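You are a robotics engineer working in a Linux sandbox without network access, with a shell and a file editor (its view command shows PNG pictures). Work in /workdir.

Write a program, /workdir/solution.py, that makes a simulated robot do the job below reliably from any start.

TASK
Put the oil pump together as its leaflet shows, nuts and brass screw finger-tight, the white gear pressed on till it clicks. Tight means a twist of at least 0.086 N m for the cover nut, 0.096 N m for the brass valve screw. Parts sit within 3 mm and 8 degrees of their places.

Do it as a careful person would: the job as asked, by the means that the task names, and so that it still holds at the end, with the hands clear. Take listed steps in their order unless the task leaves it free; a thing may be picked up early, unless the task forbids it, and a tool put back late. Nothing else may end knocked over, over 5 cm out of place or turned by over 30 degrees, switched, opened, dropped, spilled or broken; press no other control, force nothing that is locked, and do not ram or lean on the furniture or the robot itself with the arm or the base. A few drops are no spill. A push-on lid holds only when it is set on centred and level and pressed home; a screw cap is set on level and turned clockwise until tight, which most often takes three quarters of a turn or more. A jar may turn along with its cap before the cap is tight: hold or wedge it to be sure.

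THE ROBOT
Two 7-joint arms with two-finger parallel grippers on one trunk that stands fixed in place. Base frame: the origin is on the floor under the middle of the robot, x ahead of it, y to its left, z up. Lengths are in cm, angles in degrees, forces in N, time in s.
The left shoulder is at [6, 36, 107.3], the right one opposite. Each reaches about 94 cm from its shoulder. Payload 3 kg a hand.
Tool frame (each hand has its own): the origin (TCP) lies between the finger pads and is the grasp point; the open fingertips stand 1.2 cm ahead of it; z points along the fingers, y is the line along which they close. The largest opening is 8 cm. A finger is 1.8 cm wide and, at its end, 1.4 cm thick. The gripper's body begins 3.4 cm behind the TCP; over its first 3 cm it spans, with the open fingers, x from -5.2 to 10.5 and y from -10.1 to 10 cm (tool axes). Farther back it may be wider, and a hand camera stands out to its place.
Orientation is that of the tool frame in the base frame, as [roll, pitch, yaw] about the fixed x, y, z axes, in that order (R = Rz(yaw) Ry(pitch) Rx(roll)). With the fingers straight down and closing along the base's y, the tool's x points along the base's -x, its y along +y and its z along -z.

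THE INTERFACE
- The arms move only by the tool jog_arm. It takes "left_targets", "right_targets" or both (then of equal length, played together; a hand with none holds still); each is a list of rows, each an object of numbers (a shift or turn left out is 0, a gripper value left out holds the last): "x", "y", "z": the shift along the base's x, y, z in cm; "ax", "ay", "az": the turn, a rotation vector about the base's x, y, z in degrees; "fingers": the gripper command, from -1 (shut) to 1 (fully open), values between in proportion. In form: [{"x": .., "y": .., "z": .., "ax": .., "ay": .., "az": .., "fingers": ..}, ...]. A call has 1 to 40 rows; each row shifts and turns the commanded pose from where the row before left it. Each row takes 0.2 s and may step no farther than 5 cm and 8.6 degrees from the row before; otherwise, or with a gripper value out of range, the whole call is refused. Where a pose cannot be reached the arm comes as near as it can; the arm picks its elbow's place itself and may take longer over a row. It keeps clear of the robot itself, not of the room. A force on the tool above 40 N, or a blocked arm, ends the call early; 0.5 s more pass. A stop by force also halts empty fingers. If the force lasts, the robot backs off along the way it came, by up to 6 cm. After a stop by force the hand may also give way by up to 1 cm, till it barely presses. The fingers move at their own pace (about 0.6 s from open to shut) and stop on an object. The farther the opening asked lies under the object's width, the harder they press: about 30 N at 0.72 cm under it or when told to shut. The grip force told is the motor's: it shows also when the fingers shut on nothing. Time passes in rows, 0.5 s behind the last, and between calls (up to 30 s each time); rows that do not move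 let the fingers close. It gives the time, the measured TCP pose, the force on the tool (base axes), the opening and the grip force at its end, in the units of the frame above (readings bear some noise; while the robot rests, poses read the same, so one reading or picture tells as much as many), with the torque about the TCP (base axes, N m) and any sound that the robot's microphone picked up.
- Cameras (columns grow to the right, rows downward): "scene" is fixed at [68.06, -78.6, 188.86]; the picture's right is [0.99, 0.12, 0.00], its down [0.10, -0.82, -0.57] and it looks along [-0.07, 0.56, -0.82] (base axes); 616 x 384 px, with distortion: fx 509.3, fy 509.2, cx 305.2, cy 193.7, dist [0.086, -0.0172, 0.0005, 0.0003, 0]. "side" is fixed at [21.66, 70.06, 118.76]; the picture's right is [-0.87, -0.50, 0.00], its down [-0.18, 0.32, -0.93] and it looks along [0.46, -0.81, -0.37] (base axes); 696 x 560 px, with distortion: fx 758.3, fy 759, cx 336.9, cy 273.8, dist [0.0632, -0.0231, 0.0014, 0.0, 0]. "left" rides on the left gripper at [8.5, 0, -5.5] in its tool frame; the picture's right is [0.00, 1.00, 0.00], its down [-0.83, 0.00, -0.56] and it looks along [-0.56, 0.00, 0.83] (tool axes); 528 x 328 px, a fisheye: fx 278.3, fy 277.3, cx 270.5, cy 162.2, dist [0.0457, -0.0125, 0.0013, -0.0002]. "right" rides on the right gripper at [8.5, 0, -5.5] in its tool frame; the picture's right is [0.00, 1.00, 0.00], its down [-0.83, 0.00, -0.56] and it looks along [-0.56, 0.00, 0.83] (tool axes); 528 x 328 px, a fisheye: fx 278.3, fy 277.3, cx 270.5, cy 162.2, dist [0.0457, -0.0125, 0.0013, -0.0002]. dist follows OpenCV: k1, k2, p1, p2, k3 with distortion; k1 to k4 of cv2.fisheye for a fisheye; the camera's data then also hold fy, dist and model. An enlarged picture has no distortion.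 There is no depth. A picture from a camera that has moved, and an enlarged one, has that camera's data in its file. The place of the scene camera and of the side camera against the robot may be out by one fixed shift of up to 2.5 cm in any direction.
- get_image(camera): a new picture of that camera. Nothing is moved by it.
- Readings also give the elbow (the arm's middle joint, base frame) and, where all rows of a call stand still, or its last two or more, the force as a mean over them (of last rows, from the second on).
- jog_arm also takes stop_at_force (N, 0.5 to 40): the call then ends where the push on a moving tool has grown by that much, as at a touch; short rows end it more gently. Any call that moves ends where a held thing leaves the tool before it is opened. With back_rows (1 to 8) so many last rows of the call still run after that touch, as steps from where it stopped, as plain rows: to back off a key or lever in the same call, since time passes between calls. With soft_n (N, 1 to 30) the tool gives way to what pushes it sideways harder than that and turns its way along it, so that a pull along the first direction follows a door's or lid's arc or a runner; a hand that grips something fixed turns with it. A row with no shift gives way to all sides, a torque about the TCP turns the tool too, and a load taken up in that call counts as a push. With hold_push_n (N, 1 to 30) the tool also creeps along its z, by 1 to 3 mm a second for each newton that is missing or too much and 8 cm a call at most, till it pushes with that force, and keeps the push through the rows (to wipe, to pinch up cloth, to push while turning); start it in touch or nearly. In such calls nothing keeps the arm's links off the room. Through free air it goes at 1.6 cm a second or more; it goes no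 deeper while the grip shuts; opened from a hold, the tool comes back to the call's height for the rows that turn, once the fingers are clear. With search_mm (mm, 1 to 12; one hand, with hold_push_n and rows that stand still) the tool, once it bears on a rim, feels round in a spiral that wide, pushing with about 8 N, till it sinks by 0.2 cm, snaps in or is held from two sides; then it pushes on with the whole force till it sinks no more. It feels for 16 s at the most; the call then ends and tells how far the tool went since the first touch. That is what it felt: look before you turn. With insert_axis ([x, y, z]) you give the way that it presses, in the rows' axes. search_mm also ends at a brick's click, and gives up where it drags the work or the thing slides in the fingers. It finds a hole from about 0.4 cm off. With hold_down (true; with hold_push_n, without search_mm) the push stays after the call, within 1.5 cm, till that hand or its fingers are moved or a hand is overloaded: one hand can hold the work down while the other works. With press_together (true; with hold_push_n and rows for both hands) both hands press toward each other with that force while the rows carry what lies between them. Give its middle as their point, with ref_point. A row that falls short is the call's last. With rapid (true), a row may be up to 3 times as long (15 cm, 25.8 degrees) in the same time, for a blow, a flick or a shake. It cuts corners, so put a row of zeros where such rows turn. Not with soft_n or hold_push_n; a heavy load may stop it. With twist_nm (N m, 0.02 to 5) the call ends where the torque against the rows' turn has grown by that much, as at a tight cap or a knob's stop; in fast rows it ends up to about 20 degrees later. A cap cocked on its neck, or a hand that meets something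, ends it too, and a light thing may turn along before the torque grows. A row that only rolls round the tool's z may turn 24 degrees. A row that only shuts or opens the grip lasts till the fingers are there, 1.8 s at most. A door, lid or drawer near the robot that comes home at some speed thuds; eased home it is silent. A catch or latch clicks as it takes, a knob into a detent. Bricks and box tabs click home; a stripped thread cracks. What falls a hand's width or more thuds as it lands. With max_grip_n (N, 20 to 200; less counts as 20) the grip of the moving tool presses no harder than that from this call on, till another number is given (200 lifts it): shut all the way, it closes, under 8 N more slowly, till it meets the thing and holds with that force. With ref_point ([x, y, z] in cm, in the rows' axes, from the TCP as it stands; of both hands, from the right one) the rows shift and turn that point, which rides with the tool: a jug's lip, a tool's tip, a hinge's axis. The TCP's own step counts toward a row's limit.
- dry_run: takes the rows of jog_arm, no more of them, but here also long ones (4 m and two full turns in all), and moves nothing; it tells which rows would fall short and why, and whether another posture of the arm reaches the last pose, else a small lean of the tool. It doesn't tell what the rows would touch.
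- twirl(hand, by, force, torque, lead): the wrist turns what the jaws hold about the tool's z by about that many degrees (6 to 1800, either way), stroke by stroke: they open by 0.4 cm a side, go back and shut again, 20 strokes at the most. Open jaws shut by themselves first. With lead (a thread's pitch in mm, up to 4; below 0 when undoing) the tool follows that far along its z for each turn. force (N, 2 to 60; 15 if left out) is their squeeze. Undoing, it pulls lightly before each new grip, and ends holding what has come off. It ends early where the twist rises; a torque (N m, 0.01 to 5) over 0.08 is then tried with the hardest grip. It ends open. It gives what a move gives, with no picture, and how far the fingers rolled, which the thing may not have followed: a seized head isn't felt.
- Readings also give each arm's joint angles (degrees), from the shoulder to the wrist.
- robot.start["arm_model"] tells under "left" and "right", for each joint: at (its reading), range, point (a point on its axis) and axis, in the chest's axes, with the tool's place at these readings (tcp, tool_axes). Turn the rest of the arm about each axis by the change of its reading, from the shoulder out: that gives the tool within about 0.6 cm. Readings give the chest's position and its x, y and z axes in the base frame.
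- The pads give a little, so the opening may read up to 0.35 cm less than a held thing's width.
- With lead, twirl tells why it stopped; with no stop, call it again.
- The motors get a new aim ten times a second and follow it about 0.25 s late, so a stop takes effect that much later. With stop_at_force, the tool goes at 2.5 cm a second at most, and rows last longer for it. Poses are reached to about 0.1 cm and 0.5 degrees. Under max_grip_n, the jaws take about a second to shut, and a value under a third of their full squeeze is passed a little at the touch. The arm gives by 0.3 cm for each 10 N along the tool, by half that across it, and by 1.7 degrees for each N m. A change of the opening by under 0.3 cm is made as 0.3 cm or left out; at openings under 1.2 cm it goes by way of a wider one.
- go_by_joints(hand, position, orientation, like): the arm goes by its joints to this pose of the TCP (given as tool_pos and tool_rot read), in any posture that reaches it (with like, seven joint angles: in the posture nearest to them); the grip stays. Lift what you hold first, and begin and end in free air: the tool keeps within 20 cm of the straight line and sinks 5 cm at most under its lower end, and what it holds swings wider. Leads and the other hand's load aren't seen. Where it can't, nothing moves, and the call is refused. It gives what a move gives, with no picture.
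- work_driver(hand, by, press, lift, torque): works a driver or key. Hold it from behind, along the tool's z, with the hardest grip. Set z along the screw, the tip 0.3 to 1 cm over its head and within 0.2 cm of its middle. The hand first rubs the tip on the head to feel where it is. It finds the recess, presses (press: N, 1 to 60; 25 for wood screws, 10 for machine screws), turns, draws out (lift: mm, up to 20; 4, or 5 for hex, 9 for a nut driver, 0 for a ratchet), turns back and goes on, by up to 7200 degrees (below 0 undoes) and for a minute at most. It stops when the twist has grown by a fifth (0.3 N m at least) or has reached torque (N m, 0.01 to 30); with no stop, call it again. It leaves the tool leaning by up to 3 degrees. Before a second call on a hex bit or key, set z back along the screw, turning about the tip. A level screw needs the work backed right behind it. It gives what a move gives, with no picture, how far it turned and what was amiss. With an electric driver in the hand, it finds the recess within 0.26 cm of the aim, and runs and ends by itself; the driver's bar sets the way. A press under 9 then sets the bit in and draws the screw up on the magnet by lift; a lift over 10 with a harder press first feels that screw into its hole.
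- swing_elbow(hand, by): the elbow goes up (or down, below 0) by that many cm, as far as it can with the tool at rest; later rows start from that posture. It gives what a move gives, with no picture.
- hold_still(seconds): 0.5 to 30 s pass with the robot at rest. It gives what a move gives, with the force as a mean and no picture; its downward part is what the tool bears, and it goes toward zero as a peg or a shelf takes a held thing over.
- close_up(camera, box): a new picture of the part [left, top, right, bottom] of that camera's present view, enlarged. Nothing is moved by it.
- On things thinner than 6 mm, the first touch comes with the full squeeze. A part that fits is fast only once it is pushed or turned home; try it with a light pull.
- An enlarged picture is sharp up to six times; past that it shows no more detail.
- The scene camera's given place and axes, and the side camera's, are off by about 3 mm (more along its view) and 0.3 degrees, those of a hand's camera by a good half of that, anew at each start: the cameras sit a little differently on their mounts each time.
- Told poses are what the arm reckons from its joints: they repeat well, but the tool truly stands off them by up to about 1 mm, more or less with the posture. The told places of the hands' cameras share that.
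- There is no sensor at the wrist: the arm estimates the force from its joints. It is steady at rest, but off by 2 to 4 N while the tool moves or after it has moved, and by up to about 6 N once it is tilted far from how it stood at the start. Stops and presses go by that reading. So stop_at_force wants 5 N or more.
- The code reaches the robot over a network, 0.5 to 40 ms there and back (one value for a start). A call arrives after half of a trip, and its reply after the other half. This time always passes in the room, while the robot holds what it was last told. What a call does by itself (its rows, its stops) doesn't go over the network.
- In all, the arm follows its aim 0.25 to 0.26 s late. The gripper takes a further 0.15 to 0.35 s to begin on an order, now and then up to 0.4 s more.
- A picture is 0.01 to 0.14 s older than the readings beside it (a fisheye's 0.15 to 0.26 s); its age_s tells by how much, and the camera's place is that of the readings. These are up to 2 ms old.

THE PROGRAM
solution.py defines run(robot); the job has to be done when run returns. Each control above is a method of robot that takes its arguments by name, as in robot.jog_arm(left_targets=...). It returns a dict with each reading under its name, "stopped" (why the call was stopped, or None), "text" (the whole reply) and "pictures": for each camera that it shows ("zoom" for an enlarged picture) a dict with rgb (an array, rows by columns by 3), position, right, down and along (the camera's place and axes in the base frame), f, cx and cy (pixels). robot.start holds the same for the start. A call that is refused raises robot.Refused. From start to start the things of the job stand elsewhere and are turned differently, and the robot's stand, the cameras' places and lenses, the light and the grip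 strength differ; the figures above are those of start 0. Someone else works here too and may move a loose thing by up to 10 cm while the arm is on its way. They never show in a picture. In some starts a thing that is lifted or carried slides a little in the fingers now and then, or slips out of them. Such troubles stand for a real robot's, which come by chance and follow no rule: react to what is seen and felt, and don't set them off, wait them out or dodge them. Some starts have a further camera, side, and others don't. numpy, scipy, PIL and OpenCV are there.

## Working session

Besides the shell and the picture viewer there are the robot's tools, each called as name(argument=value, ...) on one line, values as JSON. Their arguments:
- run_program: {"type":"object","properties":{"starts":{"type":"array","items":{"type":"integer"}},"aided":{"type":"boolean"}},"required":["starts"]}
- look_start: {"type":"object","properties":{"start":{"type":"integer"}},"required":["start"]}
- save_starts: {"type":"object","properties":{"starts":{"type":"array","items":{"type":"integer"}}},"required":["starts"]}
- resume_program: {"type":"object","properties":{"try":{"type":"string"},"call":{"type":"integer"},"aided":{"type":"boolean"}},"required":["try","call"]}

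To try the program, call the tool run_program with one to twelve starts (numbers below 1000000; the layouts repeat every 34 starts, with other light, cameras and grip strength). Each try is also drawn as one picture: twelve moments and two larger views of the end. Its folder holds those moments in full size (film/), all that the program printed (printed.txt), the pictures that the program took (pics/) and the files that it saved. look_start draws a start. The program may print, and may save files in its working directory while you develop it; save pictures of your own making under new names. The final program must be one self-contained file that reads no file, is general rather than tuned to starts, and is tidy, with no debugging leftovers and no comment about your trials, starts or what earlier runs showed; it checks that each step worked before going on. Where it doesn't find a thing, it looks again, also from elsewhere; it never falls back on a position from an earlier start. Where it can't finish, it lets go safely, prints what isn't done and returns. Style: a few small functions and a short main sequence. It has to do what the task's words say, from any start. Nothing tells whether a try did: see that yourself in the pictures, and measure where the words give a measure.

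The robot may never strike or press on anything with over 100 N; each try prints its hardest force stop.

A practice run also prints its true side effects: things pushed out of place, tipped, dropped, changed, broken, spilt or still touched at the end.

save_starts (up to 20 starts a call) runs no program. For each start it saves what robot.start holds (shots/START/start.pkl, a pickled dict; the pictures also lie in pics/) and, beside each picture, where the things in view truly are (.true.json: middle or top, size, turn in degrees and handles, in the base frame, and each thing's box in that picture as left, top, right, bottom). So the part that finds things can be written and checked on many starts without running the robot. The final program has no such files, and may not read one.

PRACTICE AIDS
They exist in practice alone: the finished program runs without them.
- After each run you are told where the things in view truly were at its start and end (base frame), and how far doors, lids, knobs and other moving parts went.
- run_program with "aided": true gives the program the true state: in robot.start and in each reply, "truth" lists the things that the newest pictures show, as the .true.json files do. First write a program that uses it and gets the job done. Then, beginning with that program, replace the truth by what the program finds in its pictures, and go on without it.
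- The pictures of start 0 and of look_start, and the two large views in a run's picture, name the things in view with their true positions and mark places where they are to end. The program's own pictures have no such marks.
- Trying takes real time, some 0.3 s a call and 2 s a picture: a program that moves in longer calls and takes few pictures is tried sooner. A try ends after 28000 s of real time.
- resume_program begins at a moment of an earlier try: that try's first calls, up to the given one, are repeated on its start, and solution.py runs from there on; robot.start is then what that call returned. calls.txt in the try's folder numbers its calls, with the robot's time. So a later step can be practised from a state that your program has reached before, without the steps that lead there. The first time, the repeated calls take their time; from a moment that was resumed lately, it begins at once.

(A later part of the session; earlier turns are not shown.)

```bash
cd /workdir && cat src/c_parts.py src/c2_list.py src/d_motion.py src/e_bench.py
```

```text
# ---------------------------------------------------------------- the pump's parts (origin: the middle of the foot)

TABLE, MAT = 74., 75.2
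POCKET, VALVE, STUDS = (0, .256), (0, -5.), ((-3.6, 0), (3.6, 0))
FLOOR, FLANGE, TOWER, STUD_TOP, SHAFT_TOP = 2.6, 4.02, 5.85, 6.1, 7.45
FLANGE_OUTLINE = hull((0, 0, 2.8), *[(x, -POCKET[1], 1) for x, _ in STUDS])
TEETH = np.interp(np.abs(wrap(np.arange(360), 15)), (2.3, 5.8), (2.5, 2.15))

BODY = Shape(Prism(FLANGE_OUTLINE, 2.55, FLANGE, (0, .06), POCKET), Prism(FLANGE_OUTLINE, 1.2, 2.55, at=POCKET),
             Prism(disc(4.29), FLOOR, FLANGE, (0, .05), POCKET, hole=True), Prism(disc(.8), 1.3, FLOOR, hole=True),
             *[Prism(disc(.76), FLANGE, STUD_TOP, at=stud) for stud in STUDS],
             Prism(disc(2.4), 1.2, TOWER, (0, .06), VALVE), Prism(disc(1.28), 1.3, TOWER, (0, .1), VALVE, hole=True),
             Prism(slab(11.2, 14.6, .8), 0, 1.2, (0, .05), (0, -.8)))
OUTER = Shape(Prism(disc(4.2), 0, 1.4, (.04, .04)), Prism(lobed(5, 1.52, .217, -.007), 0, 1.4, (.04, .04), hole=True))
INNER = Shape(Prism(lobed(4, 1.2, .218), 0, 1.4, (.04, .04)), Prism(polygon(4, .89), 0, 1.4, (.04, .04), hole=True),
              spacing=.07)
SHAFT = Shape(Prism(disc(.77), 0, 1.52), Prism(polygon(4, .75), 1.52, 2.93), Prism(disc(1.19), 2.93, 4.85, (.08, .08)),
              Prism(disc(1), 4.85, 6.25, (0, .1)), spacing=.05)
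HOLDER = Shape(Prism(disc(2.6), 0, 1, (0, .03)), Prism(disc(1.04), 0, 1, hole=True))
COVER = Shape(Prism(hull((0, 0, 2.7), *[(x, y, 1) for x, y in STUDS]), 0, .9, (.06, .06)),
              Prism(disc(2.4), .9, 1.7, (0, .05)), Prism(disc(1.29), 0, 1.7, (0, .05), hole=True),
              *[Prism(disc(.88), 0, .9, (0, .06), stud, hole=True) for stud in STUDS])
NUT = Shape(Prism(disc(1.7), 0, .235, (.04, .04)), Prism(polygon(6, 1.3), .235, 1.13, (0, .06)),
            Prism(disc(.86), 0, 1.13, (.06, .06), hole=True), spacing=.05)
GEAR = Shape(Prism(TEETH, 0, .85), Prism(disc(2.3), .85, 1.38, (0, .04)),
             Prism(disc(1.06), 0, 1.38, (.04, .04), hole=True))
PLUNGER = Shape(Prism(disc(1.2), 0, 1.8, (.1, .1)), spacing=.04)
SPRING = Shape(Prism(disc(1.2), 0, 1.9), Prism(disc(.93), 0, 1.9, hole=True), spacing=.04)
SCREW = Shape(Prism(disc(1.25), 0, .66), Prism(disc(2.08), .66, .83, (.04, .04)),
              Prism(polygon(6, 1.9), .83, 1.85, (0, .087)), spacing=.05)

PAD = Shape(Prism(slab(20, 62, .3), TABLE - MAT, 0), spacing=.3)
EASEL = Shape(*[Prism(slab(19.3 - .577 * z, 42), z, z + 1.4, at=(9.65 + .289 * z, 0)) for z in range(26)], spacing=5)
PRINT = Shape(lines=np.array([((u, y), (v, w)) for u, v, y, w in
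                              [(0, 20, y, y) for y in (-21, -10.1, 0, 10.1, 21)] +
                              [(u, u, -20, 20) for u in (0, 9.55, 18.4)] +
                              [(1.4, 8, y, y) for y in (-10.5, -19.5)] + [(u, u, -10.7, -19.3) for u in (1.2, 8.1)]])
              @ [[.5, 0, .866], [0, 1, 0]] + (0, 0, .4), spacing=.3)


@dataclass(eq=False)
class Part:
    name: str
    shape: Shape
    period: int                # the turn after which it looks the same; 0 if round
    seat: tuple                # where its foot belongs, in the body's frame
    key: int                   # its heading there, where that matters
    mouth: float               # the height of its foot where it meets its close fit
    entered: float             # the height of its foot when it has been put in
    holds: tuple               # how far down on it the fingertips may reach and its width there, the best first
    flats: int = 0             # the turn from one pair of faces to the next; 0 if it is held by a round part
    waist: float = .7          # where it is held when it lies on its side
    grip: int = 200
    pitch: float = 0
    two_way: bool = False      # either end may be up; such parts drop home by themselves
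    tint: str = None
    pose: np.ndarray = None    # as last seen; once fitted, in the body's frame
    view: View = None          # the picture that it was last seen in
    fitted: bool = False

    def alike(self, T, near):
        """Of all poses in which the part looks as it does in T, the one nearest to another."""
        flips = [np.eye(4)] + [pose(2 * self.shape.middle[2] * UP, (180, 0, 0))] * self.two_way
        return min((T @ flip @ spin(a) for flip in flips for a in range(0, 360, self.period or 2)),
                   key=lambda C: apart(C, near))


def leaflet():
    """The parts in the order of the leaflet's steps."""
    relief = dict(key=None, mouth=TOWER, entered=TOWER - .8, holds=((1, 1.2), (1.35, 1.2)), waist=.9, grip=20)
    return [
        Part('outer rotor', OUTER, 72, (*POCKET, FLOOR), -90, FLANGE, FLANGE - .45, ((.65, 4.2),), two_way=True),
        Part('inner rotor', INNER, 90, (0, 0, FLOOR), 0, FLANGE, FLANGE - .45, ((.65, 2.3),), 90, two_way=True,
             tint='brass'),
        Part('shaft', SHAFT, 90, (0, 0, 1.2), 0, FLANGE, 1.2, ((5.1, 1),), waist=5.5),
        Part('cover', COVER, 180, (0, 0, FLANGE), 0, STUD_TOP, FLANGE, ((1.02, 2.4),)),
        *[Part('cover nut', NUT, 60, (*stud, 4.9), None, STUD_TOP, 5.64, ((.35, 1.3),), 60, .2, pitch=.125)
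          for stud in STUDS],
        Part('drive gear', GEAR, 15, (0, 0, 6.08), None, SHAFT_TOP, 6.3, ((.25, 5), (.95, 2.3))),
        Part('relief plunger', PLUNGER, 0, (*VALVE, 1.4), **relief, two_way=True),
        Part('relief spring', SPRING, 0, (*VALVE, 3.2), **relief, two_way=True, tint='blue'),
        Part('valve screw', SCREW, 60, (*VALVE, 5.28), None, TOWER, 5.78, ((.98, 1.9), (1.3, 1.9)), 60, 1.2, 22, .125,
             tint='brass')]


# ---------------------------------------------------------------- the hands

DOWN = pose(turn=(0, 180, 0))
CAMERA = np.array([[0, -.827, -.5622, 8.5], [1, 0, 0, 0], [0, -.5622, .827, -5.52], [0, 0, 0, 1]])
TIP = 1.15
FINGER_LINES = np.array([((.66, .15, 1.125), (.66, 1.3, 1.125)), ((.87, .95, -.5), (.87, .95, .65)),
                         ((-.8, .83, -.58), (.8, .83, -.58)), ((-.87, .1, -.57), (-.87, .7, -.57)),
                         ((.87, 1.435, -.5), (.87, 1.435, .65))])


class Trouble(Exception):
    """A step did not go as it should."""


def tool_at(point, yaw, lean=0):
    """The tool pointing down. At yaw 0 its camera is on the robot's side; lean tips the fingers away from it."""
    return pose(point) @ spin(yaw) @ DOWN @ pose(turn=(0, -lean, 0))


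def viewpoint(eye, yaw=0, lean=-5):
    """The tool's pose that has its camera at the eye."""
    return tool_at(eye, yaw, lean) @ pose(-CAMERA[:3, 3])


def glide(A, B, step):
    """Tool poses from A (left out) to B, a step apart, whose yaw never goes round by the back."""
    def numbers(T):
        yaw = heading(T @ DOWN)
        return np.r_[T[:3, 3], turn_between(spin(yaw) @ DOWN, T), yaw]
    start, change = numbers(A), numbers(B) - numbers(A)
    count = int(max(np.linalg.norm(change[:3]) / step, (np.linalg.norm(change[3:6]) + abs(change[6])) / 8)) + 1
    return [pose(n[:3], n[3:6]) @ spin(n[6]) @ DOWN for n in np.linspace(start, start + change, count + 1)[1:]]


def jaws(width):
    """The fingers at this opening and the palm, as far as they hide things from the hand's camera."""
    return Shape(*[Prism(slab(1.8, thick), z0, z1, at=(0, side * (width + thick) / 2)) for side in (1, -1)
                   for thick, z0, z1 in ((1.45, -.6, TIP), (2.1, -2, -.6), (2.8, -3.4, -2))],
                 Prism(slab(4.2, 20), -5, -3.3), spacing=.5)


class Hand:
    def __init__(self, robot, side):
        self.robot, self.side, self.sign = robot, side, 1 if side == 'left' else -1
        self.rest()
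        self.aim, self.mount = self.pose, CAMERA
        self.lens = robot.get_image(camera=side)['pictures'][side]
        self.home = tool_at((42, 45 * self.sign, 105), 0)

    def take(self, reply):
        at, angles, self.width = (reply[f'{self.side}_{name}'] for name in ('tool_pos', 'tool_rot', 'gripper_width'))
        self.pose = pose(at, Rotation.from_euler('xyz', angles, True).as_rotvec(True))
        self.reply = reply

    def spare(self, tools):
        """By how much the arm could stretch beyond these poses; below zero also where the wrist can't turn so."""
        out = tools[..., :3, 3] - 20.7 * tools[..., :3, 2] - (6, 36 * self.sign, 107.3)
        along = (out * tools[..., :3, 2]).sum(-1)
        spare = 71.9 - np.hypot(along, np.sqrt((out ** 2).sum(-1) - along ** 2) - 8.8)
        yaw = heading(tools @ DOWN)
        roll = self.sign * (yaw - np.degrees(np.arctan2(out[..., 1], out[..., 0])))
        return np.where((roll > -170) & (roll < 108) & (np.abs(yaw) < 170), spare, -9)

    def jog(self, rows, **options):
        self.take(self.robot.jog_arm(**{self.side + '_targets': rows}, **options))
        return not self.reply['stopped']

    def rest(self):
        self.take(self.robot.hold_still(seconds=.5))

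    def raise_elbow(self):
        """Keeps the elbow from drifting round, move by move, till a joint is at its end."""
        if abs(self.reply[f'{self.side}_joint angles'][2]) > 22:
            self.take(self.robot.swing_elbow(hand=self.side, by=20))
            self.aim = self.pose

    def move(self, *stops, step=3, free=True, opening=None, **options):
        """Sets the fingers to the opening, goes by way of the stops and tells whether nothing stopped it. In free air
        it starts from where it is and comes to rest; in touch it starts from where it was told to be."""
        path = [self.pose if free else self.aim]
        for stop in stops:
            path += glide(path[-1], stop, step)
        path += path[-1:] * 2 * free
        rows = [dict(zip(('x', 'y', 'z', 'ax', 'ay', 'az'), np.r_[B[:3, 3] - A[:3, 3], turn_between(A, B)].tolist()))
                for A, B in zip(path, path[1:])]
        if opening is not None:
            rows.insert(0, {'fingers': min(opening, 8) / 4 - 1})
        done = all(self.jog(rows[first:first + 40], **options) for first in range(0, len(rows), 40))
        self.aim = path[-1] if done else self.pose
        return done

    def go(self, *stops, **options):
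        """A move that nothing should stop."""
        if not self.move(*stops, **options):
            raise Trouble(f'the {self.side} hand was stopped: {self.reply["stopped"]}')

    def fingers(self, opening, **options):
        self.move(free=False, opening=opening, **options)

    def settle(self, goal, within):
        """Goes to a nearby pose exactly. The arm moves in whole millimetres, so each try comes in from above."""
        for _ in range(4):
            miss = self.pose[:3, 3] - goal[:3, 3]
            if np.hypot(*miss[:2]) < within and abs(miss[2]) < .1 and np.linalg.norm(turn_between(self.pose, goal)) < .6:
                break
            self.go(*[raised(goal, .3)] * bool(miss[2] < .25), goal, step=.8)
        if apart(self.pose, goal) > .3:
            raise Trouble(f'the {self.side} hand falls short of its goal')
        self.aim = self.pose

    def look(self, point, radius, covers=()):
        """An enlarged picture of what lies within the radius of the point."""
        camera, lens = self.pose @ self.mount, self.lens
        p = carry(inv(camera), point)
        off = np.arctan2(np.hypot(*p[:2]), p[2])
        middle = (lens['cx'], lens['cy']) + lens['f'] * off * (1 + lens['dist'][0] * off ** 2) * unit(p[:2])
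        half = max(lens['f'] * radius / np.linalg.norm(p), 44)
        size = np.array(lens['rgb'].shape[1::-1])
        box = np.r_[(middle - half).clip(0, size - 30), (middle + half).clip(30, size)].astype(int).tolist()
        picture = self.robot.close_up(camera=self.side, box=box)['pictures']['zoom']
        return View(picture, camera, [(jaws(self.width), self.pose), *covers])

    def calibrate(self):
        """Finds how the camera really sits, from where it sees the open fingers."""
        views = [self.look(carry(self.pose, (0, side * 4.7, .3)), 2.2) for side in (-1, 1)]
        lines = [(line + (0, self.width / 2, 0)) * (1, side, 1) for line in FINGER_LINES for side in (1, -1)]
        for view in views:
            view.covers = []
        seen = refine(Shape(lines=lines, spacing=.03), self.pose, views, (.25, .25, .25, .2, .2, .2), .2, self.pose)
        self.mount = inv(seen) @ self.pose @ self.mount


# ---------------------------------------------------------------- what is where on the bench

FLAT = (.5, .5, .03, .2, .2, 8)
LYING = (.3, .3, .03, 3, 3, 3)
LOOSE = (.3, .3, .3, 12, 12, 12)


def lay(shape, T, view, level):
    """Shifts the shape along the line of sight till its lowest point is at that level."""
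    middle, low = carry(T, shape.middle), carry(T, shape.rims[:, :3])[:, 2].min()
    return pose(view.point(view.pixels(middle), middle[2] + level - low) - middle) @ T


def attitudes(part, tipped):
    """The ways that the part may be turned: standing, or else tipped in any direction."""
    if not tipped:
        return [spin(a) for a in range(0, part.period or 1, 6)]
    return [spin(toward) @ pose(turn=(0, down, 0)) @ spin(a) for down in range(15, 91 if part.two_way else 181, 15)
            for toward in np.linspace(0, 360, int(22 * np.sin(np.radians(down))) + 1, endpoint=False)
            for a in range(0, part.period or 1, 15)]


class Bench:
    def __init__(self):
        self.parts, self.fixtures = leaflet(), []
        self.mat = self.body = self.easel = None

    def locate(self, view):
        """Finds the green mat, the pump's body on it and the leaflet behind it; tells whether all are in sight."""
        points = lattice(np.arange(35, 105, .25), np.arange(-70, 70, .25), MAT)[:, :, 0]
        r, g, b = np.moveaxis(cv2.blur(view.sample(view.rgb, points), (3, 3)) + 1., 2, 0)
        green = cv2.morphologyEx(np.uint8((g > 1.2 * r) & (g > 1.1 * b)), cv2.MORPH_OPEN, np.ones((3, 3)))
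        _, labels, stats, _ = cv2.connectedComponentsWithStats(green)
        stats[0, cv2.CC_STAT_AREA] = 0
        region = points[labels == stats[:, cv2.CC_STAT_AREA].argmax()]
        middle, _, angle = cv2.minAreaRect(np.float32(region[:, :2]))
        slack = (1, 1, *FLAT[2:])
        mat_seen, mat = best_fit(PAD, [pose((*middle, MAT), (0, 0, wrap(angle, 90)))], [view], slack, .6)
        covered = PAD.contains(carry(inv(mat), points.reshape(-1, 3)), .1).reshape(green.shape) & (green == 0)
        widest = points.reshape(-1, 3)[cv2.distanceTransform(np.uint8(covered), cv2.DIST_L2, 3).argmax()]
        guesses = search(BODY, [pose(widest) @ spin(a) for a in range(0, 360, 6)], view, 4, .3)
        body_seen, body = best_fit(BODY, guesses[:3], [view], slack, .4)
        guesses = [mat @ pose((11, y, TABLE - MAT), (0, 0, a)) for y in range(-12, 13, 4) for a in (-4, 0, 4)]
        easel_seen, easel = best_fit(PRINT, search(PRINT, guesses, view, 2.5, .3)[:3], [view], slack, .4)
        found = min(mat_seen, body_seen, easel_seen) > .3
        if found:
            self.mat, self.body, self.easel = mat, body, easel
        return found

    def place(self, part):
        return self.body @ part.pose if part.fitted else part.pose

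    def things(self, *left_out):
        """The shapes and poses of all that is known; the mat, the leaflet and the body come first."""
        return [(PAD, self.mat), (EASEL, self.easel), (BODY, self.body)] + self.fixtures + [
            (p.shape, self.place(p)) for p in self.parts if p.pose is not None and p not in left_out]

    def adjust(self, view):
        """Corrects the places of the mat and the leaflet by a closer picture."""
        covers = view.covers
        view.covers = [cover for cover in covers if cover[0] not in (PAD, EASEL)]
        self.mat, self.easel = (refine(shape, T, [view], (.4, .4, .01, .05, .05, .4), .25)
                                for shape, T in ((PAD, self.mat), (PRINT, self.easel)))
        view.covers = covers

    def find_body(self, views, left_out=None, coarse=.2):
        """Fits the body, with the parts that are in it, to a picture; to two from different places also in height."""
        members = [(BODY, np.eye(4))] + [(p.shape, p.pose) for p in self.parts if p.fitted and p is not left_out]
        for view in views:
            view.covers = [(shape, T) for shape, T in view.covers
                           if not any(shape is s and apart(T, self.body @ C) < 1.5 for s, C in members)]
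        pump = Assembly(members)
        body = refine(pump, self.body, views, (.5, .5, .15 if views[1:] else .01, .2, .2, 3), coarse)
        body = refine(pump, body, views[:1], (.1, .1, .03, .2, .2, 1), .08)
        if agreement(pump, body, views[0]) < .4:
            raise Trouble('the pump body is not where it was')
        self.body = body

    def spots(self, view, near, span):
        """The places between two y where the picture shows something that is not known yet, the clearest first."""
        points = carry(self.mat, lattice(np.arange(-12.4, 28, .2), np.arange(-48, 48, .2), .05)[:, :, 0])
        bare = np.uint8(view.sees(points.reshape(-1, 3)).reshape(points.shape[:2]))
        strength = view.sample(view.corners(.35 * view.scale(near)), points) * cv2.erode(bare, np.ones((9, 9)))
        peak = (strength == cv2.dilate(strength, np.ones((7, 7)))) & (strength > .2)
        peak &= (points[..., 1] > span[0]) & (points[..., 1] < span[1])
        spots = []
        for point in points[peak][np.argsort(-strength[peak])]:
            if all(np.linalg.norm(point - other) > 2.1 for other in spots):
                spots.append(point)
        return spots[:24]

    def possible(self, part, T):
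        """Whether the part could be there: on the table or the mat, and not inside anything."""
        middle, points = carry(T, part.shape.middle), carry(T, part.shape.rims[::5, :3])
        within = np.concatenate([middle + share * (points - middle) for share in (.9, .5)])
        inside = [shape.contains(carry(inv(C), within), -.25 if shape is PAD else 0).mean()
                  for shape, C in self.things(part) if shape not in (EASEL, HOLDER)]
        over_mat = PAD.contains(carry(inv(self.mat), [middle]) * (1, 1, 0), .3)[0]
        return max(inside) < .03 and (over_mat or points[:, 2].min() < MAT - .5)

    def match(self, part, view, spot, tipped):
        """How well the part fits what the picture shows near the spot, and in which pose."""
        shape, blur = part.shape, .06 + .02 * part.shape.size
        view.covers[1:] = self.things(part)
        poses = [lay(shape, pose(spot) @ R @ pose(-shape.middle), view, MAT) for R in attitudes(part, tipped)]
        guesses = search(shape, poses, view, 1.5 + .45 * shape.size, blur, view.covers[3:])
        fits = [(0, None)]
        for T, level in product(guesses[:10 if tipped else 2], (TABLE, MAT)):
            for slack in (LOOSE, LOOSE, LYING) if tipped else (FLAT,):
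                T = refine(shape, lay(shape, T, view, level), [view], slack, 1.5 * blur if slack != LYING else .05)
                score = agreement(shape, T, view)
                if score < .2:
                    break
            if score > .3 and not tipped:
                score, T = best_fit(shape, [T], [view], FLAT, .04)
                if shape is SHAFT:
                    score = max(score - .12, (score + best_fit(HOLDER, [T], [view], FLAT)[0]) / 2)
            shown = view.sees(view.edges(shape, T, whole=True)[0]).mean()
            if shown > .45 and view.tint(shape, T) == part.tint and self.possible(part, T):
                fits.append((score - .1 * (1 - shown), T))
        return max(fits, key=lambda fit: fit[0])

    def candidates(self, part, pictures, tipped):
        """The part's fits to close pictures of spots, each with its score and picture, the best first."""
        fits = []
        for view, spot in pictures:
            view.covers[1:] = self.things(part)
            if view.sees(spot[None])[0] and all(fit[0] < .65 for fit in fits):
                fits.append((*self.match(part, view, spot, tipped), view))
        return sorted((fit for fit in fits if fit[0] > .33), key=lambda fit: -fit[0])
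```

```bash
cd /workdir && cat src/f_plan.py src/t_dev.py; cat mk.sh sm.sh lg.sh mv.sh m.py
```

```text
# ---------------------------------------------------------------- choosing grasps that leave room for the hand

PLAY = .7    # how much wider than a part the fingers open
PALM = np.array([(x, y, z) for x, z in ((-2, -3.4), (0, -3.4), (2, -3.4), (-2.2, -7), (2.2, -7), (-3, -14), (3, -14))
                 for y in np.linspace(-10, 10, 14)] +
                [(x, y, z) for x, z in ((-5.2, -7.7), (-5.2, -4.2), (-3.5, -4.2)) for y in (-1.6, 0, 1.6)] +
                [(x, y, z) for x, z in ((6.9, -6.2), (8.2, -4.4), (9.4, -5.3), (10.5, -6.3)) for y in (-1.2, 0, 1.2)] +
                [(4, 0, -8.6), (5.5, 0, -7.8)] + [(*4.8 * ray, z) for ray in RAYS[::30] for z in range(-12, -30, -4)])
OFFSETS = 0, -.35, .35, -.65, .65    # of the part from the middle of the pads


def finger_points(width):
    """Points on the fingers, from where they hold that width to where they have let it go."""
    layers = (TIP, .66, 1.4), (.65, .88, 1.44), (-.6, .88, 1.44), (-1.6, .9, 2.1), (-2.6, 1, 2.7)
    return np.array([(x, side * y, z) for z, half, thick in layers for x in np.linspace(-half, half, 4)
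                     for y in np.linspace(width / 2, (width + PLAY) / 2 + thick, 4) for side in (1, -1)])


class Relief:
    """How high things stand at each place on the bench, in cells of a millimetre."""

    def __init__(self, things):
        self.origin = things[0][1][:2, 3] - (40, 70)
        heights = np.full((800, 1400), TABLE, np.float32)
        blocks = [carry(T, np.concatenate([np.c_[p.outline, np.full(360, z)] for z in (p.z0, p.z1)]))
                  for shape, T in things for p in shape.prisms if not p.hole]
        for block in sorted(blocks, key=lambda block: block[:, 2].max()):
            cv2.fillConvexPoly(heights, cv2.convexHull(np.stack(self.cells(block)[::-1], 1)), block[:, 2].max())
        self.heights = {0: heights}
        self.room = cv2.distanceTransform(np.uint8(np.abs(heights - MAT) < .3), cv2.DIST_L2, 3) / 10

    def cells(self, points):
        return tuple(np.int32((points[..., k] - self.origin[k]) * 10 + .5).clip(0, n - 1)
                     for k, n in enumerate((800, 1400)))

    def gap(self, points, mm):
        """How far the lowest of each set of points is above all that stands within so many millimetres."""
        if mm not in self.heights:
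            kernel = cv2.getStructuringElement(cv2.MORPH_ELLIPSE, (2 * mm + 1, 2 * mm + 1))
            self.heights[mm] = cv2.dilate(self.heights[0], kernel)
        return (points[..., 2] - self.heights[mm][self.cells(points)]).min(-1)


def grip(hold, yaw, lean, offset=0, roll=0):
    """The tool's pose in the frame of a standing part, with the lowest edge of the fingertips at the hold."""
    height = hold + .66 * abs(np.sin(np.radians(lean))) + 2 * abs(np.sin(np.radians(roll)))
    return tool_at((0, 0, height), yaw, lean) @ pose(turn=(roll, 0, 0)) @ pose((offset, 0, -TIP))


def grasps(part):
    """Groups of tool poses in the part's frame, each with its width between the fingers and a cost for each pose."""
    across, _, along = np.ptp(part.shape.box, axis=0)
    kinds = [(hold, width, part.flats or 10, 2 * rank) for rank, (hold, width) in enumerate(part.holds)]
    for hold, width, every, cost in kinds + [(part.holds[0][0], 1.2 * part.holds[0][1], 10, 7)] * bool(part.flats):
        ways = np.array(list(product(range(part.flats // 2, 360, every), range(-40, 41, 5), OFFSETS)))
        yield np.array([grip(hold, *way) for way in ways]), width, cost + 14 * ways[:, 2] ** 2
    if tilt(part.pose) > 35:
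        level = np.degrees(np.arctan2(part.pose[2, 1], part.pose[2, 0]))
        ways = np.array(list(product((0, 180), (0, -12, 12), range(-180, 180, 5), (.15, .4, .7), OFFSETS)))
        yield (np.array([tool_at((0, 0, part.waist), level + side + roll, lean) @ pose((offset, 0, deep - TIP))
                         for side, roll, lean, deep, offset in ways]), across, 7 + np.abs(ways) @ (0, .2, 0, -4, 5))
        yield np.array([pose(part.shape.middle) @ spin(a) @ pose(turn=(90, 0, 0)) @ pose((0, 0, -.7))
                        for a in range(0, 360, 10)]), along, np.full(36, 8.)


@dataclass
class Plan:
    cost: float = np.inf
    hand: Hand = None
    grasp: np.ndarray = None   # the tool's pose in the part's frame
    width: float = 0
    goal: np.ndarray = None    # the part's pose: at its seat in the body's frame, or set down on the mat
    direct: bool = False       # the goal is the seat


class Planner:
    """Weighs ways to handle one part. With whim, it strays from the best ones, so that a new try differs."""

    def __init__(self, bench, part, hands, whim=0):
        self.bench, self.part, self.hands, self.whim = bench, part, hands, whim
        self.relief, self.margin = Relief(bench.things(part)), 7

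    def effort(self, tools, width):
        """For each hand, the cost of each of these poses; infinite where it has no room or can't reach."""
        fingers, gap = carry(tools, finger_points(width)), self.relief.gap
        cost = tilt(tools @ DOWN) / 10 + np.abs(heading(tools @ DOWN)) / 60 + 3 * (gap(fingers, 4) < .1)
        cost[(gap(fingers, 1) < .1) | (gap(carry(tools, PALM), self.margin) < self.margin / 18)] = np.inf
        spare = np.array([hand.spare(tools) for hand in self.hands])
        return cost + np.where(spare > self.margin / 10, 8 / (1 + spare.clip(0)), np.inf) + self.whim * np.random.rand(*spare.shape)

    def allows(self, plan):
        """Whether the grasp still has room, now that the part has been seen better."""
        self.margin = 2
        return np.isfinite(self.effort(self.part.pose @ plan.grasp[None], plan.width)[self.hands.index(plan.hand), 0])

    def seats(self, tools, width):
        """The ways to put the part in: the grasps that they suit, the part's poses, and the costs."""
        part = self.part
        for angle in range(0, 360, 10) if part.key is None else range(part.key, part.key + 360, part.period):
            seat = pose(part.seat) @ spin(angle)
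            entered = self.bench.body @ raised(seat, part.entered - part.seat[2])
            costs = [self.effort(entered @ spin(-turn) @ tools, width) for turn in ((0, 30) if part.pitch else (0,))]
            yield np.arange(len(tools)), np.tile(seat, (len(tools), 1, 1)), np.max(costs, 0)

    def free_places(self):
        """The two places on each half of the mat where the part has the most room."""
        places = []
        for side, rows in product((1, -1), ((10, 13, 16), (19, 22, 25))):
            points = carry(self.bench.mat, lattice((-6, -4, -2, 0), np.array(rows) * side, 0).reshape(-1, 3))
            room = self.relief.room[self.relief.cells(points)]
            if room.max() > self.part.shape.size / 2 + 1:
                places.append(points[room.argmax()])
        return places

    def rests(self, tools, width):
        """The ways to set the part down: upright if it can be, else lying with its top toward the robot."""
        shape = self.part.shape
        for place, yaw, lean in product(self.free_places(), range(-135, 136, 45), range(-45, 36, 10)):
            poses = tool_at((0, 0, 0), yaw, lean) @ inv(tools)
            off = np.minimum(tilt(poses), 180 - tilt(poses)) if self.part.two_way else tilt(poses)
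            which = np.flatnonzero((off < 21) | (np.abs(off - 90) < 16))
            if len(which):
                poses, off = poses[which], off[which]
                poses[:, :3, 3] += place - carry(poses, [shape.middle])[:, 0]
                poses[:, 2, 3] += MAT - carry(poses, shape.rims[::4, :3])[..., 2].min(1)
                lying = 40 + np.abs(off - 90) / 5 + 10 * poses[:, 0, 2]
                yield which, poses, self.effort(poses @ tools[which], width) + np.where(off < 21, off / 4, lying)

    def cheapest(self, groups, direct):
        best = Plan()
        for tools, width, costs in groups:
            hopeful = costs.min(0) < best.cost
            tools, costs = tools[hopeful], costs[:, hopeful]
            for which, goals, more in (self.seats if direct else self.rests)(tools, width) if len(tools) else ():
                total = costs[:, which] + more
                h, k = np.unravel_index(total.argmin(), total.shape)
                if total[h, k] < best.cost:
                    best = Plan(total[h, k], self.hands[h], tools[which[k]], width, goals[k], direct)
        return best

    def fetch(self):
        """A grasp that takes the part to its seat or, failing that, to a better place on the mat."""
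        for self.margin in (7, 3):
            groups = []
            for tools, width, costs in grasps(self.part):
                costs = costs + self.effort(self.part.pose @ tools, width)
                usable = np.isfinite(costs).any(0)
                if usable.any() and width + PLAY < 8:
                    groups.append((tools[usable], width, costs[:, usable]))
            plan = self.cheapest(groups, True)
            if not plan.hand or (plan.cost > 15 and tilt(self.part.pose) > 35):
                plan = min(plan, self.cheapest(groups, False), key=lambda plan: plan.cost)
            if plan.hand:
                return plan
        raise Trouble(f'there is no way to take the {self.part.name}')

    def strokes(self):
        """A hand, its grasp (at yaw 0) and the yaws between which it can turn a nut or screw."""
        yaws, best = np.arange(165, -166, -5), (np.inf,)
        turns = pose(carry(self.bench.body, self.part.seat)) @ np.array([spin(yaw) for yaw in yaws])
        for (rank, (hold, width)), lean, roll in product(enumerate(self.part.holds), range(-10, 46, 5), range(-9, 10, 3)):
            grasp = grip(hold, 0, lean, 0, roll)
            costs = self.effort(turns @ grasp, width) + rank + abs(roll)
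            for span, cost in ((140, 2), (80, 4), (65, 20)):
                worst = np.lib.stride_tricks.sliding_window_view(costs, span // 5 + 1, 1).max(2) + cost
                h, k = np.unravel_index(worst.argmin(), worst.shape)
                if worst[h, k] < best[0]:
                    best = worst[h, k], self.hands[h], grasp, yaws[k], yaws[k] - span
        if len(best) == 1:
            raise Trouble(f'there is no room to turn the {self.part.name}')
        return best[1:]


import pickle, time, re, os, traceback, functools
np.set_printoptions(precision=3, suppress=True, linewidth=200)
LOG=open('log.txt','w',buffering=1); ST=dict(n=0,t=0,k=0,depth=0,last=None,t0=time.time())
RESUME=None
_print=print
def print(*a,**k):
    if k or 'done' in a[0] or 'assembled' in a[0] or 'Error' in a[0]: _print(*a,**k)
    else: log('SAYS',a[0][:150])
def log(*a): print('#%d t%.0f r%.0f'%(ST['n'],ST['t'],time.time()-ST['t0']),' '*ST['depth'],*a,file=LOG)
def P(T): return 'None' if T is None else '%s h%.1f t%.1f'%(T[:3,3].round(2),heading(T),tilt(T))
def PT(T): return '%s y%.0f l%.0f'%(T[:3,3].round(2),heading(T@DOWN),tilt(T@DOWN))
def keep(view,name,items=(),raw=True):
    im=view.rgb[:,:,::-1].copy()
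    for (shape,T),col in zip(items,((0,0,255),(255,0,255),(0,255,255))*9):
        if T is None: continue
        cov=view.covers; view.covers=[c for c in cov if c[0] is not shape]
        for u in view.edges(shape,T)[1]: cv2.circle(im,tuple(np.rint(u*8).astype(int).tolist()),4,col,-1,cv2.LINE_AA,3)
        view.covers=cov
    ST['k']+=1; f='%04d_%d_%s'%(ST['n'],ST['k'],name.replace(' ','_'))
    cv2.imwrite(f+'.jpg',im)
    pickle.dump(dict(png=cv2.imencode('.png',view.rgb)[1],f=view.f,cx=view.centre[0],cy=view.centre[1],camera=view.camera,poses=[T for s,T in items],tool=view.covers[0][1] if view.covers else None),open(f+'.pkl','wb'))
class Spy:
    def __init__(s,robot): s.r=robot; s.start=robot.start; s.Refused=robot.Refused
    def __getattr__(s,name):
        def call(**k):
            r=getattr(s.r,name)(**k); ST['n']+=1; ST['t']=r.get('t',ST['t'])
            extra=[l for l in r['text'].split('\n') if not re.match(r'(t|left_|right_|chest)[a-z_ ]*:',l) and l.strip() and 'joints allow' not in l]
            if name not in('close_up','get_image'):
                h='left' if 'left_targets' in k else 'right'
                line=' '.join(map(str,(name,h[0],len(k.get(h+'_targets',())),{a:b for a,b in k.items() if 'targets' not in a},r.get(h+'_tool_pos'),r.get(h+'_tool_rot'),'F',r.get(h+'_wrist_force'),'T',r.get(h+'_torque'),'w',r.get(h+'_gripper_width'),r.get(h+'_joint angles'),extra)))
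                print('#%d t%.1f'%(ST['n'],ST['t']),line,file=CALLS)
                if extra and any('stops so far' not in e for e in extra): log('   !',name,r.get(h+'_tool_pos'),r.get(h+'_wrist_force'),[re.sub('; the commanded.*|the force on the tool changed by as much as was asked','',e) for e in extra])
            return r
        return call
CALLS=open('moves.txt','w',buffering=1)
def trace(cls,name,after=None,before=None):
    f=getattr(cls,name)
    def g(self,*a,**k):
        pre=before(self,*a) if before else None
        ST['depth']+=1
        try: r=f(self,*a,**k)
        except Trouble as e:
            if not hasattr(e,'seen'):
                e.seen=1; log('TROUBLE in',name,e)
                if ST['last']: keep(ST['last'],'trouble')
            raise
        finally: ST['depth']-=1
        if after: after(self,r,pre,*a)
        return r
    setattr(cls,name,g)
def _last(self,r,pre,*a): ST['last']=r
trace(Hand,'look',_last)
_agreement=agreement; SC={}
def agreement(shape,T,v):
    a=_agreement(shape,T,v); k=id(shape) if isinstance(shape,Shape) else 0
    SC[k]=(v,max(a,SC[k][1]) if k in SC and SC[k][0] is v else a); return a
def _ag(shape,T,v): return '%.2f'%SC[id(shape) if shape is not BODY else 0][1]
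def _ag0(shape,T,v):
    cov=v.covers; v.covers=[c for c in cov if c[0] is not shape]; a=agreement(shape,T,v); v.covers=cov; return '%.2f'%a
trace(Hand,'calibrate',lambda s,r,p:log('mount',s.side,(s.mount@inv(CAMERA))[:3,3],turn_between(CAMERA,s.mount)))
trace(Scout,'survey',lambda s,r,p:[log('found',q.name,P(q.pose),q.pose is not None and (keep(q.view,'found',[(q.shape,q.pose)]) or _ag0(q.shape,q.pose,q.view))) for q in s.bench.parts if not q.fitted],lambda s:log('survey'))
trace(Scout,'overview',lambda s,r,p:log('overview',P(s.bench.body)))
trace(Scout,'second_look',lambda s,r,p,part,T,v:(log('second',part.name,P(T),'>',P(r[1]),'%.2f'%r[0]),keep(r[2],'second',[(part.shape,r[1])])))
trace(Scout,'inspect',lambda s,r,p,part:(log('inspect',part.name,P(part.pose),part.pose[:3,3]-p[:3,3],r,_ag(part.shape,part.pose,part.view)),keep(part.view,'inspect',[(part.shape,part.pose)])),lambda s,part:part.pose)
trace(Planner,'fetch',lambda s,r,p:log('plan %.1f'%r.cost,r.hand.side,'direct' if r.direct else 'STAGE t%.0f'%tilt(r.goal),'w%.1f'%r.width,PT(s.part.pose@r.grasp),'>',PT((s.bench.body@r.goal if r.direct else r.goal)@r.grasp),'margin',s.margin))
trace(Planner,'strokes',lambda s,r,p:log('strokes',r[0].side,PT(r[1]),r[2:]))
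trace(Fitter,'grasp',lambda s,r,p,part,plan:(log('grasped w',s.hand.width,'two-view',part.pose[:3,3]-p[:3,3],_ag(part.shape,part.pose,ST['last'])),keep(ST['last'],'grasp',[(part.shape,part.pose)])),lambda s,part,plan:part.pose)
trace(Fitter,'watch',lambda s,r,p,*a:(log('watch held',s.held[:3,3]-p[0][:3,3],turn_between(p[0],s.held).round(1),_ag(s.load.shape,s.hand.pose@s.held,r),'body',P(s.bench.body),s.bench.body[:3,3]-p[1][:3,3],_ag(BODY,s.bench.body,r)),keep(r,'watch',[(s.load.shape,s.hand.pose@s.held),(BODY,s.bench.body)])),lambda s,*a:(s.held,s.bench.body))
trace(Fitter,'lower',lambda s,r,p,d:log('lower %.2f short %.2f'%(d,r),'foot',P(inv(s.bench.body)@s.hand.pose@s.held),s.hand.reply[s.hand.side+'_wrist_force']))
trace(Fitter,'press',lambda s,r,p,part:log('pressed',P(inv(s.bench.body)@s.hand.pose@s.held)))
trace(Fitter,'resists',lambda s,r,p,part,a:log('TIGHT' if r else 'free',P(part.pose),'%.0f'%a,s.hand.width,s.hand.reply[s.hand.side+'_torque']))
trace(Fitter,'measure',lambda s,r,p,part,*a:(log('measure %.2f h%.0f > %.2f h%.0f'%(p[0][2,3],heading(p[0]),part.pose[2,3],heading(part.pose)),r[1],_ag(part.shape,s.bench.place(part),r[0]),'body',(s.bench.body[:3,3]-p[1][:3,3]).round(2),'%.1f'%heading(s.bench.body)),keep(r[0],'measure',[(part.shape,s.bench.place(part)),(BODY,s.bench.body)])),lambda s,part,*a:(part.pose,s.bench.body))
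trace(Bench,'locate',lambda s,r,p,v:(log('locate',r,P(s.mat),P(s.body),P(s.easel)),keep(v,'wide',[(PAD,s.mat),(BODY,s.body),(PRINT,s.easel)])))
trace(Bench,'adjust',lambda s,r,p,v:max(apart(p[0],s.mat),apart(p[1],s.easel))>.12 and log('adjust',P(s.mat),P(s.easel)),lambda s,v:(s.mat,s.easel))
trace(Scout,'scan',lambda s,r,p,*a:keep(r[0],'scan'))
def _snap(s,part):
    b=s.bench; log('==== step',b.parts.index(part),part.name,'tries',s.tries)
    pickle.dump(dict(n=ST['n'],mat=b.mat,body=b.body,easel=b.easel,fix=[T for _,T in b.fixtures],parts=[(q.pose,q.fitted,q.view and (dict(rgb=q.view.rgb,f=q.view.f,cx=q.view.centre[0],cy=q.view.centre[1]),q.view.camera) if q.pose is not None and tilt(q.pose)>4 else None) for q in b.parts],mounts=[h.mount for h in s.hands],hand=s.hands.index(s.hand),step=b.parts.index(part)),open('state_%d.pkl'%ST['n'],'wb'))
trace(Fitter,'fit',None,_snap)
trace(Fitter,'recover',None,lambda s,part:log('RECOVER',s.load and s.load.name,s.hand.width))
trace(Fitter,'check'); trace(Fitter,'tighten'); trace(Fitter,'put_in'); trace(Fitter,'take'); trace(Fitter,'set_down',lambda s,r,p,g:log('set down',P(g)))
def _resume(s,robot):
    d=pickle.load(open(RESUME,'rb')); s.hands=[Hand(robot,x) for x in('left','right')]; s.hand=s.hands[d['hand']]; s.load=s.held=None; s.tries=0; s.mishaps=(Trouble,robot.Refused)
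    b=s.bench=Bench(); b.mat,b.body,b.easel=d['mat'],d['body'],d['easel']; b.fixtures=[(HOLDER,T) for T in d['fix']]
    for h,m in zip(s.hands,d['mounts']): h.mount=m
    for q,(T,f,v) in zip(b.parts,d['parts']): q.pose,q.fitted,q.view=T,f,v and View(*v)
    f=Fitter.complete; Fitter.complete=lambda s,part: f(s,part) if b.parts.index(part)>=d['step'] else True
QUICK=False
if QUICK:
    _m,_t,_c=Fitter.turn,Fitter.tighten,Fitter.check
    class _Done(Exception): pass
    def _turn(s,part,*a,**k):
        _m(s,part,*a,**k); part.n=getattr(part,'n',0)+1
        if part.n>3: raise _Done
    def _tighten(s,part):
        try: _t(s,part)
        except _Done: s.let_go()
    Fitter.turn,Fitter.tighten,Fitter.check=_turn,_tighten,lambda s,part: s.measure(part) if part.pitch else _c(s,part)
_run=run
def run(robot):
    if RESUME: Scout.__init__=_resume; ST['n']=int(RESUME.split('_')[-1][:-4])
    try: _run(Spy(robot))
    except Exception: log(traceback.format_exc()); print(traceback.format_exc()[-700:])
    import resource; log('END',resource.getrusage(0).ru_maxrss//1000,'MB cpu',int(time.process_time()))
#!/bin/bash
cd /workdir; python3 build.py a_geom b_vision c_parts c2_list d_motion e_bench f_plan g_job t_dev
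[ -n "$1" ] && sed -i "s|^RESUME=None|RESUME='/workdir/$1'|" solution.py
[ -n "$Q" ] && sed -i "s|^QUICK=False|QUICK=True|" solution.py
true
#!/bin/bash
for d in /workdir/runs/$1_*; do echo "== $(basename $d)"; /workdir/lg.sh $(basename $d) | grep "TROUBLE\|STAGE\|RECOVER\|margin 3\|short [1-9]\|END\|Error\| ! .*\(reach\|heard: [^s]\)" ; done
#!/bin/bash
# lg.sh DIR [from to] : brief log;  ALL=1 for all lines
awk -v a=${2:-0} -v b=${3:-99999} -v all=${ALL:-0} '{n=substr($1,2)+0} n<a||n>b||/swing_elbow|SAYS|RECOVER None|adjust |locate T|overview|mount/{next} all==1||/TROUBLE|left the tool/||!/watch held|  found |  inspect |grasped w|measure [0-9]|free |stopped in row/' /workdir/runs/$1/log.txt | sed -E 's/np.int64//g; s/ +/ /g; s/ r[0-9]+ / /; s/; the commanded.*//; s/, .stops so far.*//' | cut -c1-${W:-170}
#!/bin/bash
awk -v a=$2 -v b=$3 '{n=substr($1,2)+0} n>=a&&n<=b' /workdir/runs/$1/moves.txt | sed -E "s/jog_arm //; s/'stop_at_force'/saf/; s/\[[-0-9., ]*\] \[\]$//; s/, /,/g" | cut -c1-${W:-150}
import sys,glob,os
from mont import *
cols,d=int(sys.argv[1]),sys.argv[2]
fs=[]
for p in sys.argv[3:]: fs+=sorted(glob.glob(f'runs/{d}/{p}*.jpg'))
ims=[]
for f in fs:
    i=cv2.imread(f); cv2.putText(i,f.split('/')[-1][:-4],(4,16),0,.55,(0,255,255),1); ims.append(i)
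sz=int(os.environ.get('SZ',500))
mont(ims,cols,'v/a.png',(sz,sz))
```

```bash
cd /workdir && ls runs | tail -12; ./lg.sh 028_start36 | sed -n '/step 9/,$p' | head -60; echo; ./lg.sh 028_start35 | sed -n '/step 9/,$p' | head -30
```

```text
027_start24
027_start29
027_start30
027_start31
028_start35
028_start36
028_start49
028_start52
028_start53
028_start58
028_start64
028_start65
#655 t1138 ==== step 9 valve screw tries 0
#655 t1138 plan 12.5 left direct w1.9 [91.31 31.83 76.63] y-23 l30 > [79.99 0.81 83.05] y7 l30 margin 7
#676 t1172 lower 0.62 short 0.41 foot [ 0.01 -5.04 5.85] h39.8 t0.1 [1.1, -1.3, 2.4]
#678 t1176 strokes right [-0.74 0. 2.61] y0 l40 ((95), (15))
#760 t1419 ! jog_arm [79.72, -0.01, 83.81] [1.1, -2.7, 1.9] ['stopped in row 5 (right hand): the held thing left the tool']
#760 t1419 TROUBLE in resists the right hand was stopped: stopped in row 5 (right hand): the held thing left the tool
#771 t1445 ==== step 9 valve screw tries 1
#771 t1445 strokes right [-0.66 0. 2.62] y0 l35 ((95), (15))
#781 t1472 ! jog_arm [79.75, -0.09, 83.81] [0.0, -1.6, 3.7] ['stopped in row 5 (right hand): the held thing left the tool']
#781 t1472 TROUBLE in resists the right hand was stopped: stopped in row 5 (right hand): the held thing left the tool
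#792 t1499 ==== step 9 valve screw tries 2
#792 t1499 strokes right [-0.81 0. 2.58] y0 l45 ((95), (15))
#802 t1526 TROUBLE in resists the valve screw is not between the fingers
#814 t1554 ==== step 9 valve screw tries 3
#814 t1554 strokes right [-0.66 0. 2.62] y0 l35 ((95), (15))
#823 t1580 ! jog_arm [79.89, -0.16, 83.79] [-1.3, -2.4, 8.7] ['stopped in row 5 (right hand): the held thing left the tool']
#823 t1580 TROUBLE in resists the right hand was stopped: stopped in row 5 (right hand): the held thing left the tool
#834 t1607 ==== step 9 valve screw tries 4
#834 t1607 strokes right [-0.74 0. 2.61] y0 l40 ((95), (15))
#845 t1636 ! jog_arm [79.76, 0.09, 83.8] [-0.8, -2.0, 2.9] ['stopped in row 5 (right hand): the held thing left the tool']
#845 t1636 TROUBLE in resists the right hand was stopped: stopped in row 5 (right hand): the held thing left the tool
#857 t1663 ==== step 9 valve screw tries 5
#857 t1663 strokes right [-0.74 0. 2.61] y0 l40 ((95), (15))
#869 t1692 ! jog_arm [79.64, -0.2, 83.8] [1.1, -3.8, 6.7] ['stopped in row 5 (right hand): the held thing left the tool']
#869 t1692 TROUBLE in resists the right hand was stopped: stopped in row 5 (right hand): the held thing left the tool
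#872 t1703 END 321 MB cpu 182

#583 t1014 ==== step 9 valve screw tries 0
#583 t1014 plan 3.6 right direct w1.9 [65.04 -6.07 77.33] y-30 l0 > [75.68 -9.06 82.6 ] y-49 l0 margin 7
#601 t1051 lower 0.62 short 0.32 foot [-0.03 -5.03 5.83] h-20.2 t0.2 [-1.7, -1.5, 0.4]
#603 t1054 strokes right [-0.1 0. 2.18] y0 l5 ((130), (50))
#690 t1245 TIGHT [ 0. -5. 5.28] h-40.8 t0.0 59 2.06 [0.23, -0.05, 0.38]
#696 t1256 TIGHT [ 0. -5. 5.29] h-41.2 t0.0 80 2.06 [0.01, 0.0, 0.18]
#701 t1269 END 320 MB cpu 177
```

```bash
cd /workdir && cat lay.py | head -40; ls runs/028_start36 | grep -v "jpg\|^[0-9]*_[0-9]*_.*pkl"; du -sh runs; df -h /workdir | tail -1
```

```text
import json,glob,numpy as np
L={}
for s in range(34):
    d={}
    for f in glob.glob(f'shots/{s}/pics/*.true.json'):
        j=json.load(open(f))
        for t in (j if isinstance(j,list) else j.get('things',j)):
            d[(t['name'],tuple(t['centre']))]=t
    L[s]=list(d.values())
def centre(s):
    ts=L[s]
    sh=[t for t in ts if t['name']=='pump shaft']
    bo=[t for t in ts if t['name']=='oil pump body']
    return np.array(bo[0]['centre']) if bo else np.array(sh[0]['centre'])-(1.3,26.5,0)
if __name__=='__main__':
    import cv2
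    col={'blue relief spring':(255,0,0),'brass valve screw':(0,140,255),'cover nut':(0,0,0),'inner rotor':(0,170,170),'outer rotor':(200,0,200),'pump cover':(130,130,130),'relief plunger':(200,170,0),'white drive gear':(0,0,255)}
    k=22; im=np.full((36*k,84*k,3),255,np.uint8)
    px=lambda x,y:(int((42-y)*k),int((18-x)*k))
    for s,ts in L.items():
        c=centre(s)
        for t in ts:
            if t['name'] in col:
                p=np.array(t['centre'])-c
                cv2.circle(im,px(*p[:2]),int(min(t['size'][:2])/2*k),col[t['name']],4 if t['tilt']>3 else 1,cv2.LINE_AA)
                u=px(*p[:2]); cv2.putText(im,str(s),(u[0]-8,u[1]+4),0,.4,col[t['name']],1,cv2.LINE_AA)
    cv2.rectangle(im,px(-5.6,-7.3),px(5.6,7.3),(0,0,0),2); cv2.rectangle(im,px(-13,-31),px(7,31),(0,150,0),2); cv2.rectangle(im,px(7.8,-21),px(27,21),(0,0,0),2)
    cv2.imwrite('v/lay.png',im)
    for s in L: print(s,centre(s)[:2],[(t['name'],(np.array(t['centre'])-centre(s))[:2].round(1).tolist(),t['centre'][2],t['tilt']) for t in L[s] if t['name'] in col and t['tilt']>2])
calls.txt
film
film.png
log.txt
moves.txt
pics
printed.txt
solution.py
state_12.pkl
state_125.pkl
state_144.pkl
state_165.pkl
state_186.pkl
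state_328.pkl
state_491.pkl
state_502.pkl
state_590.pkl
state_636.pkl
state_655.pkl
state_771.pkl
state_792.pkl
state_814.pkl
state_834.pkl
state_857.pkl
4.0G	runs
/dev/vda        252G  5.7G   76G   7% /
```

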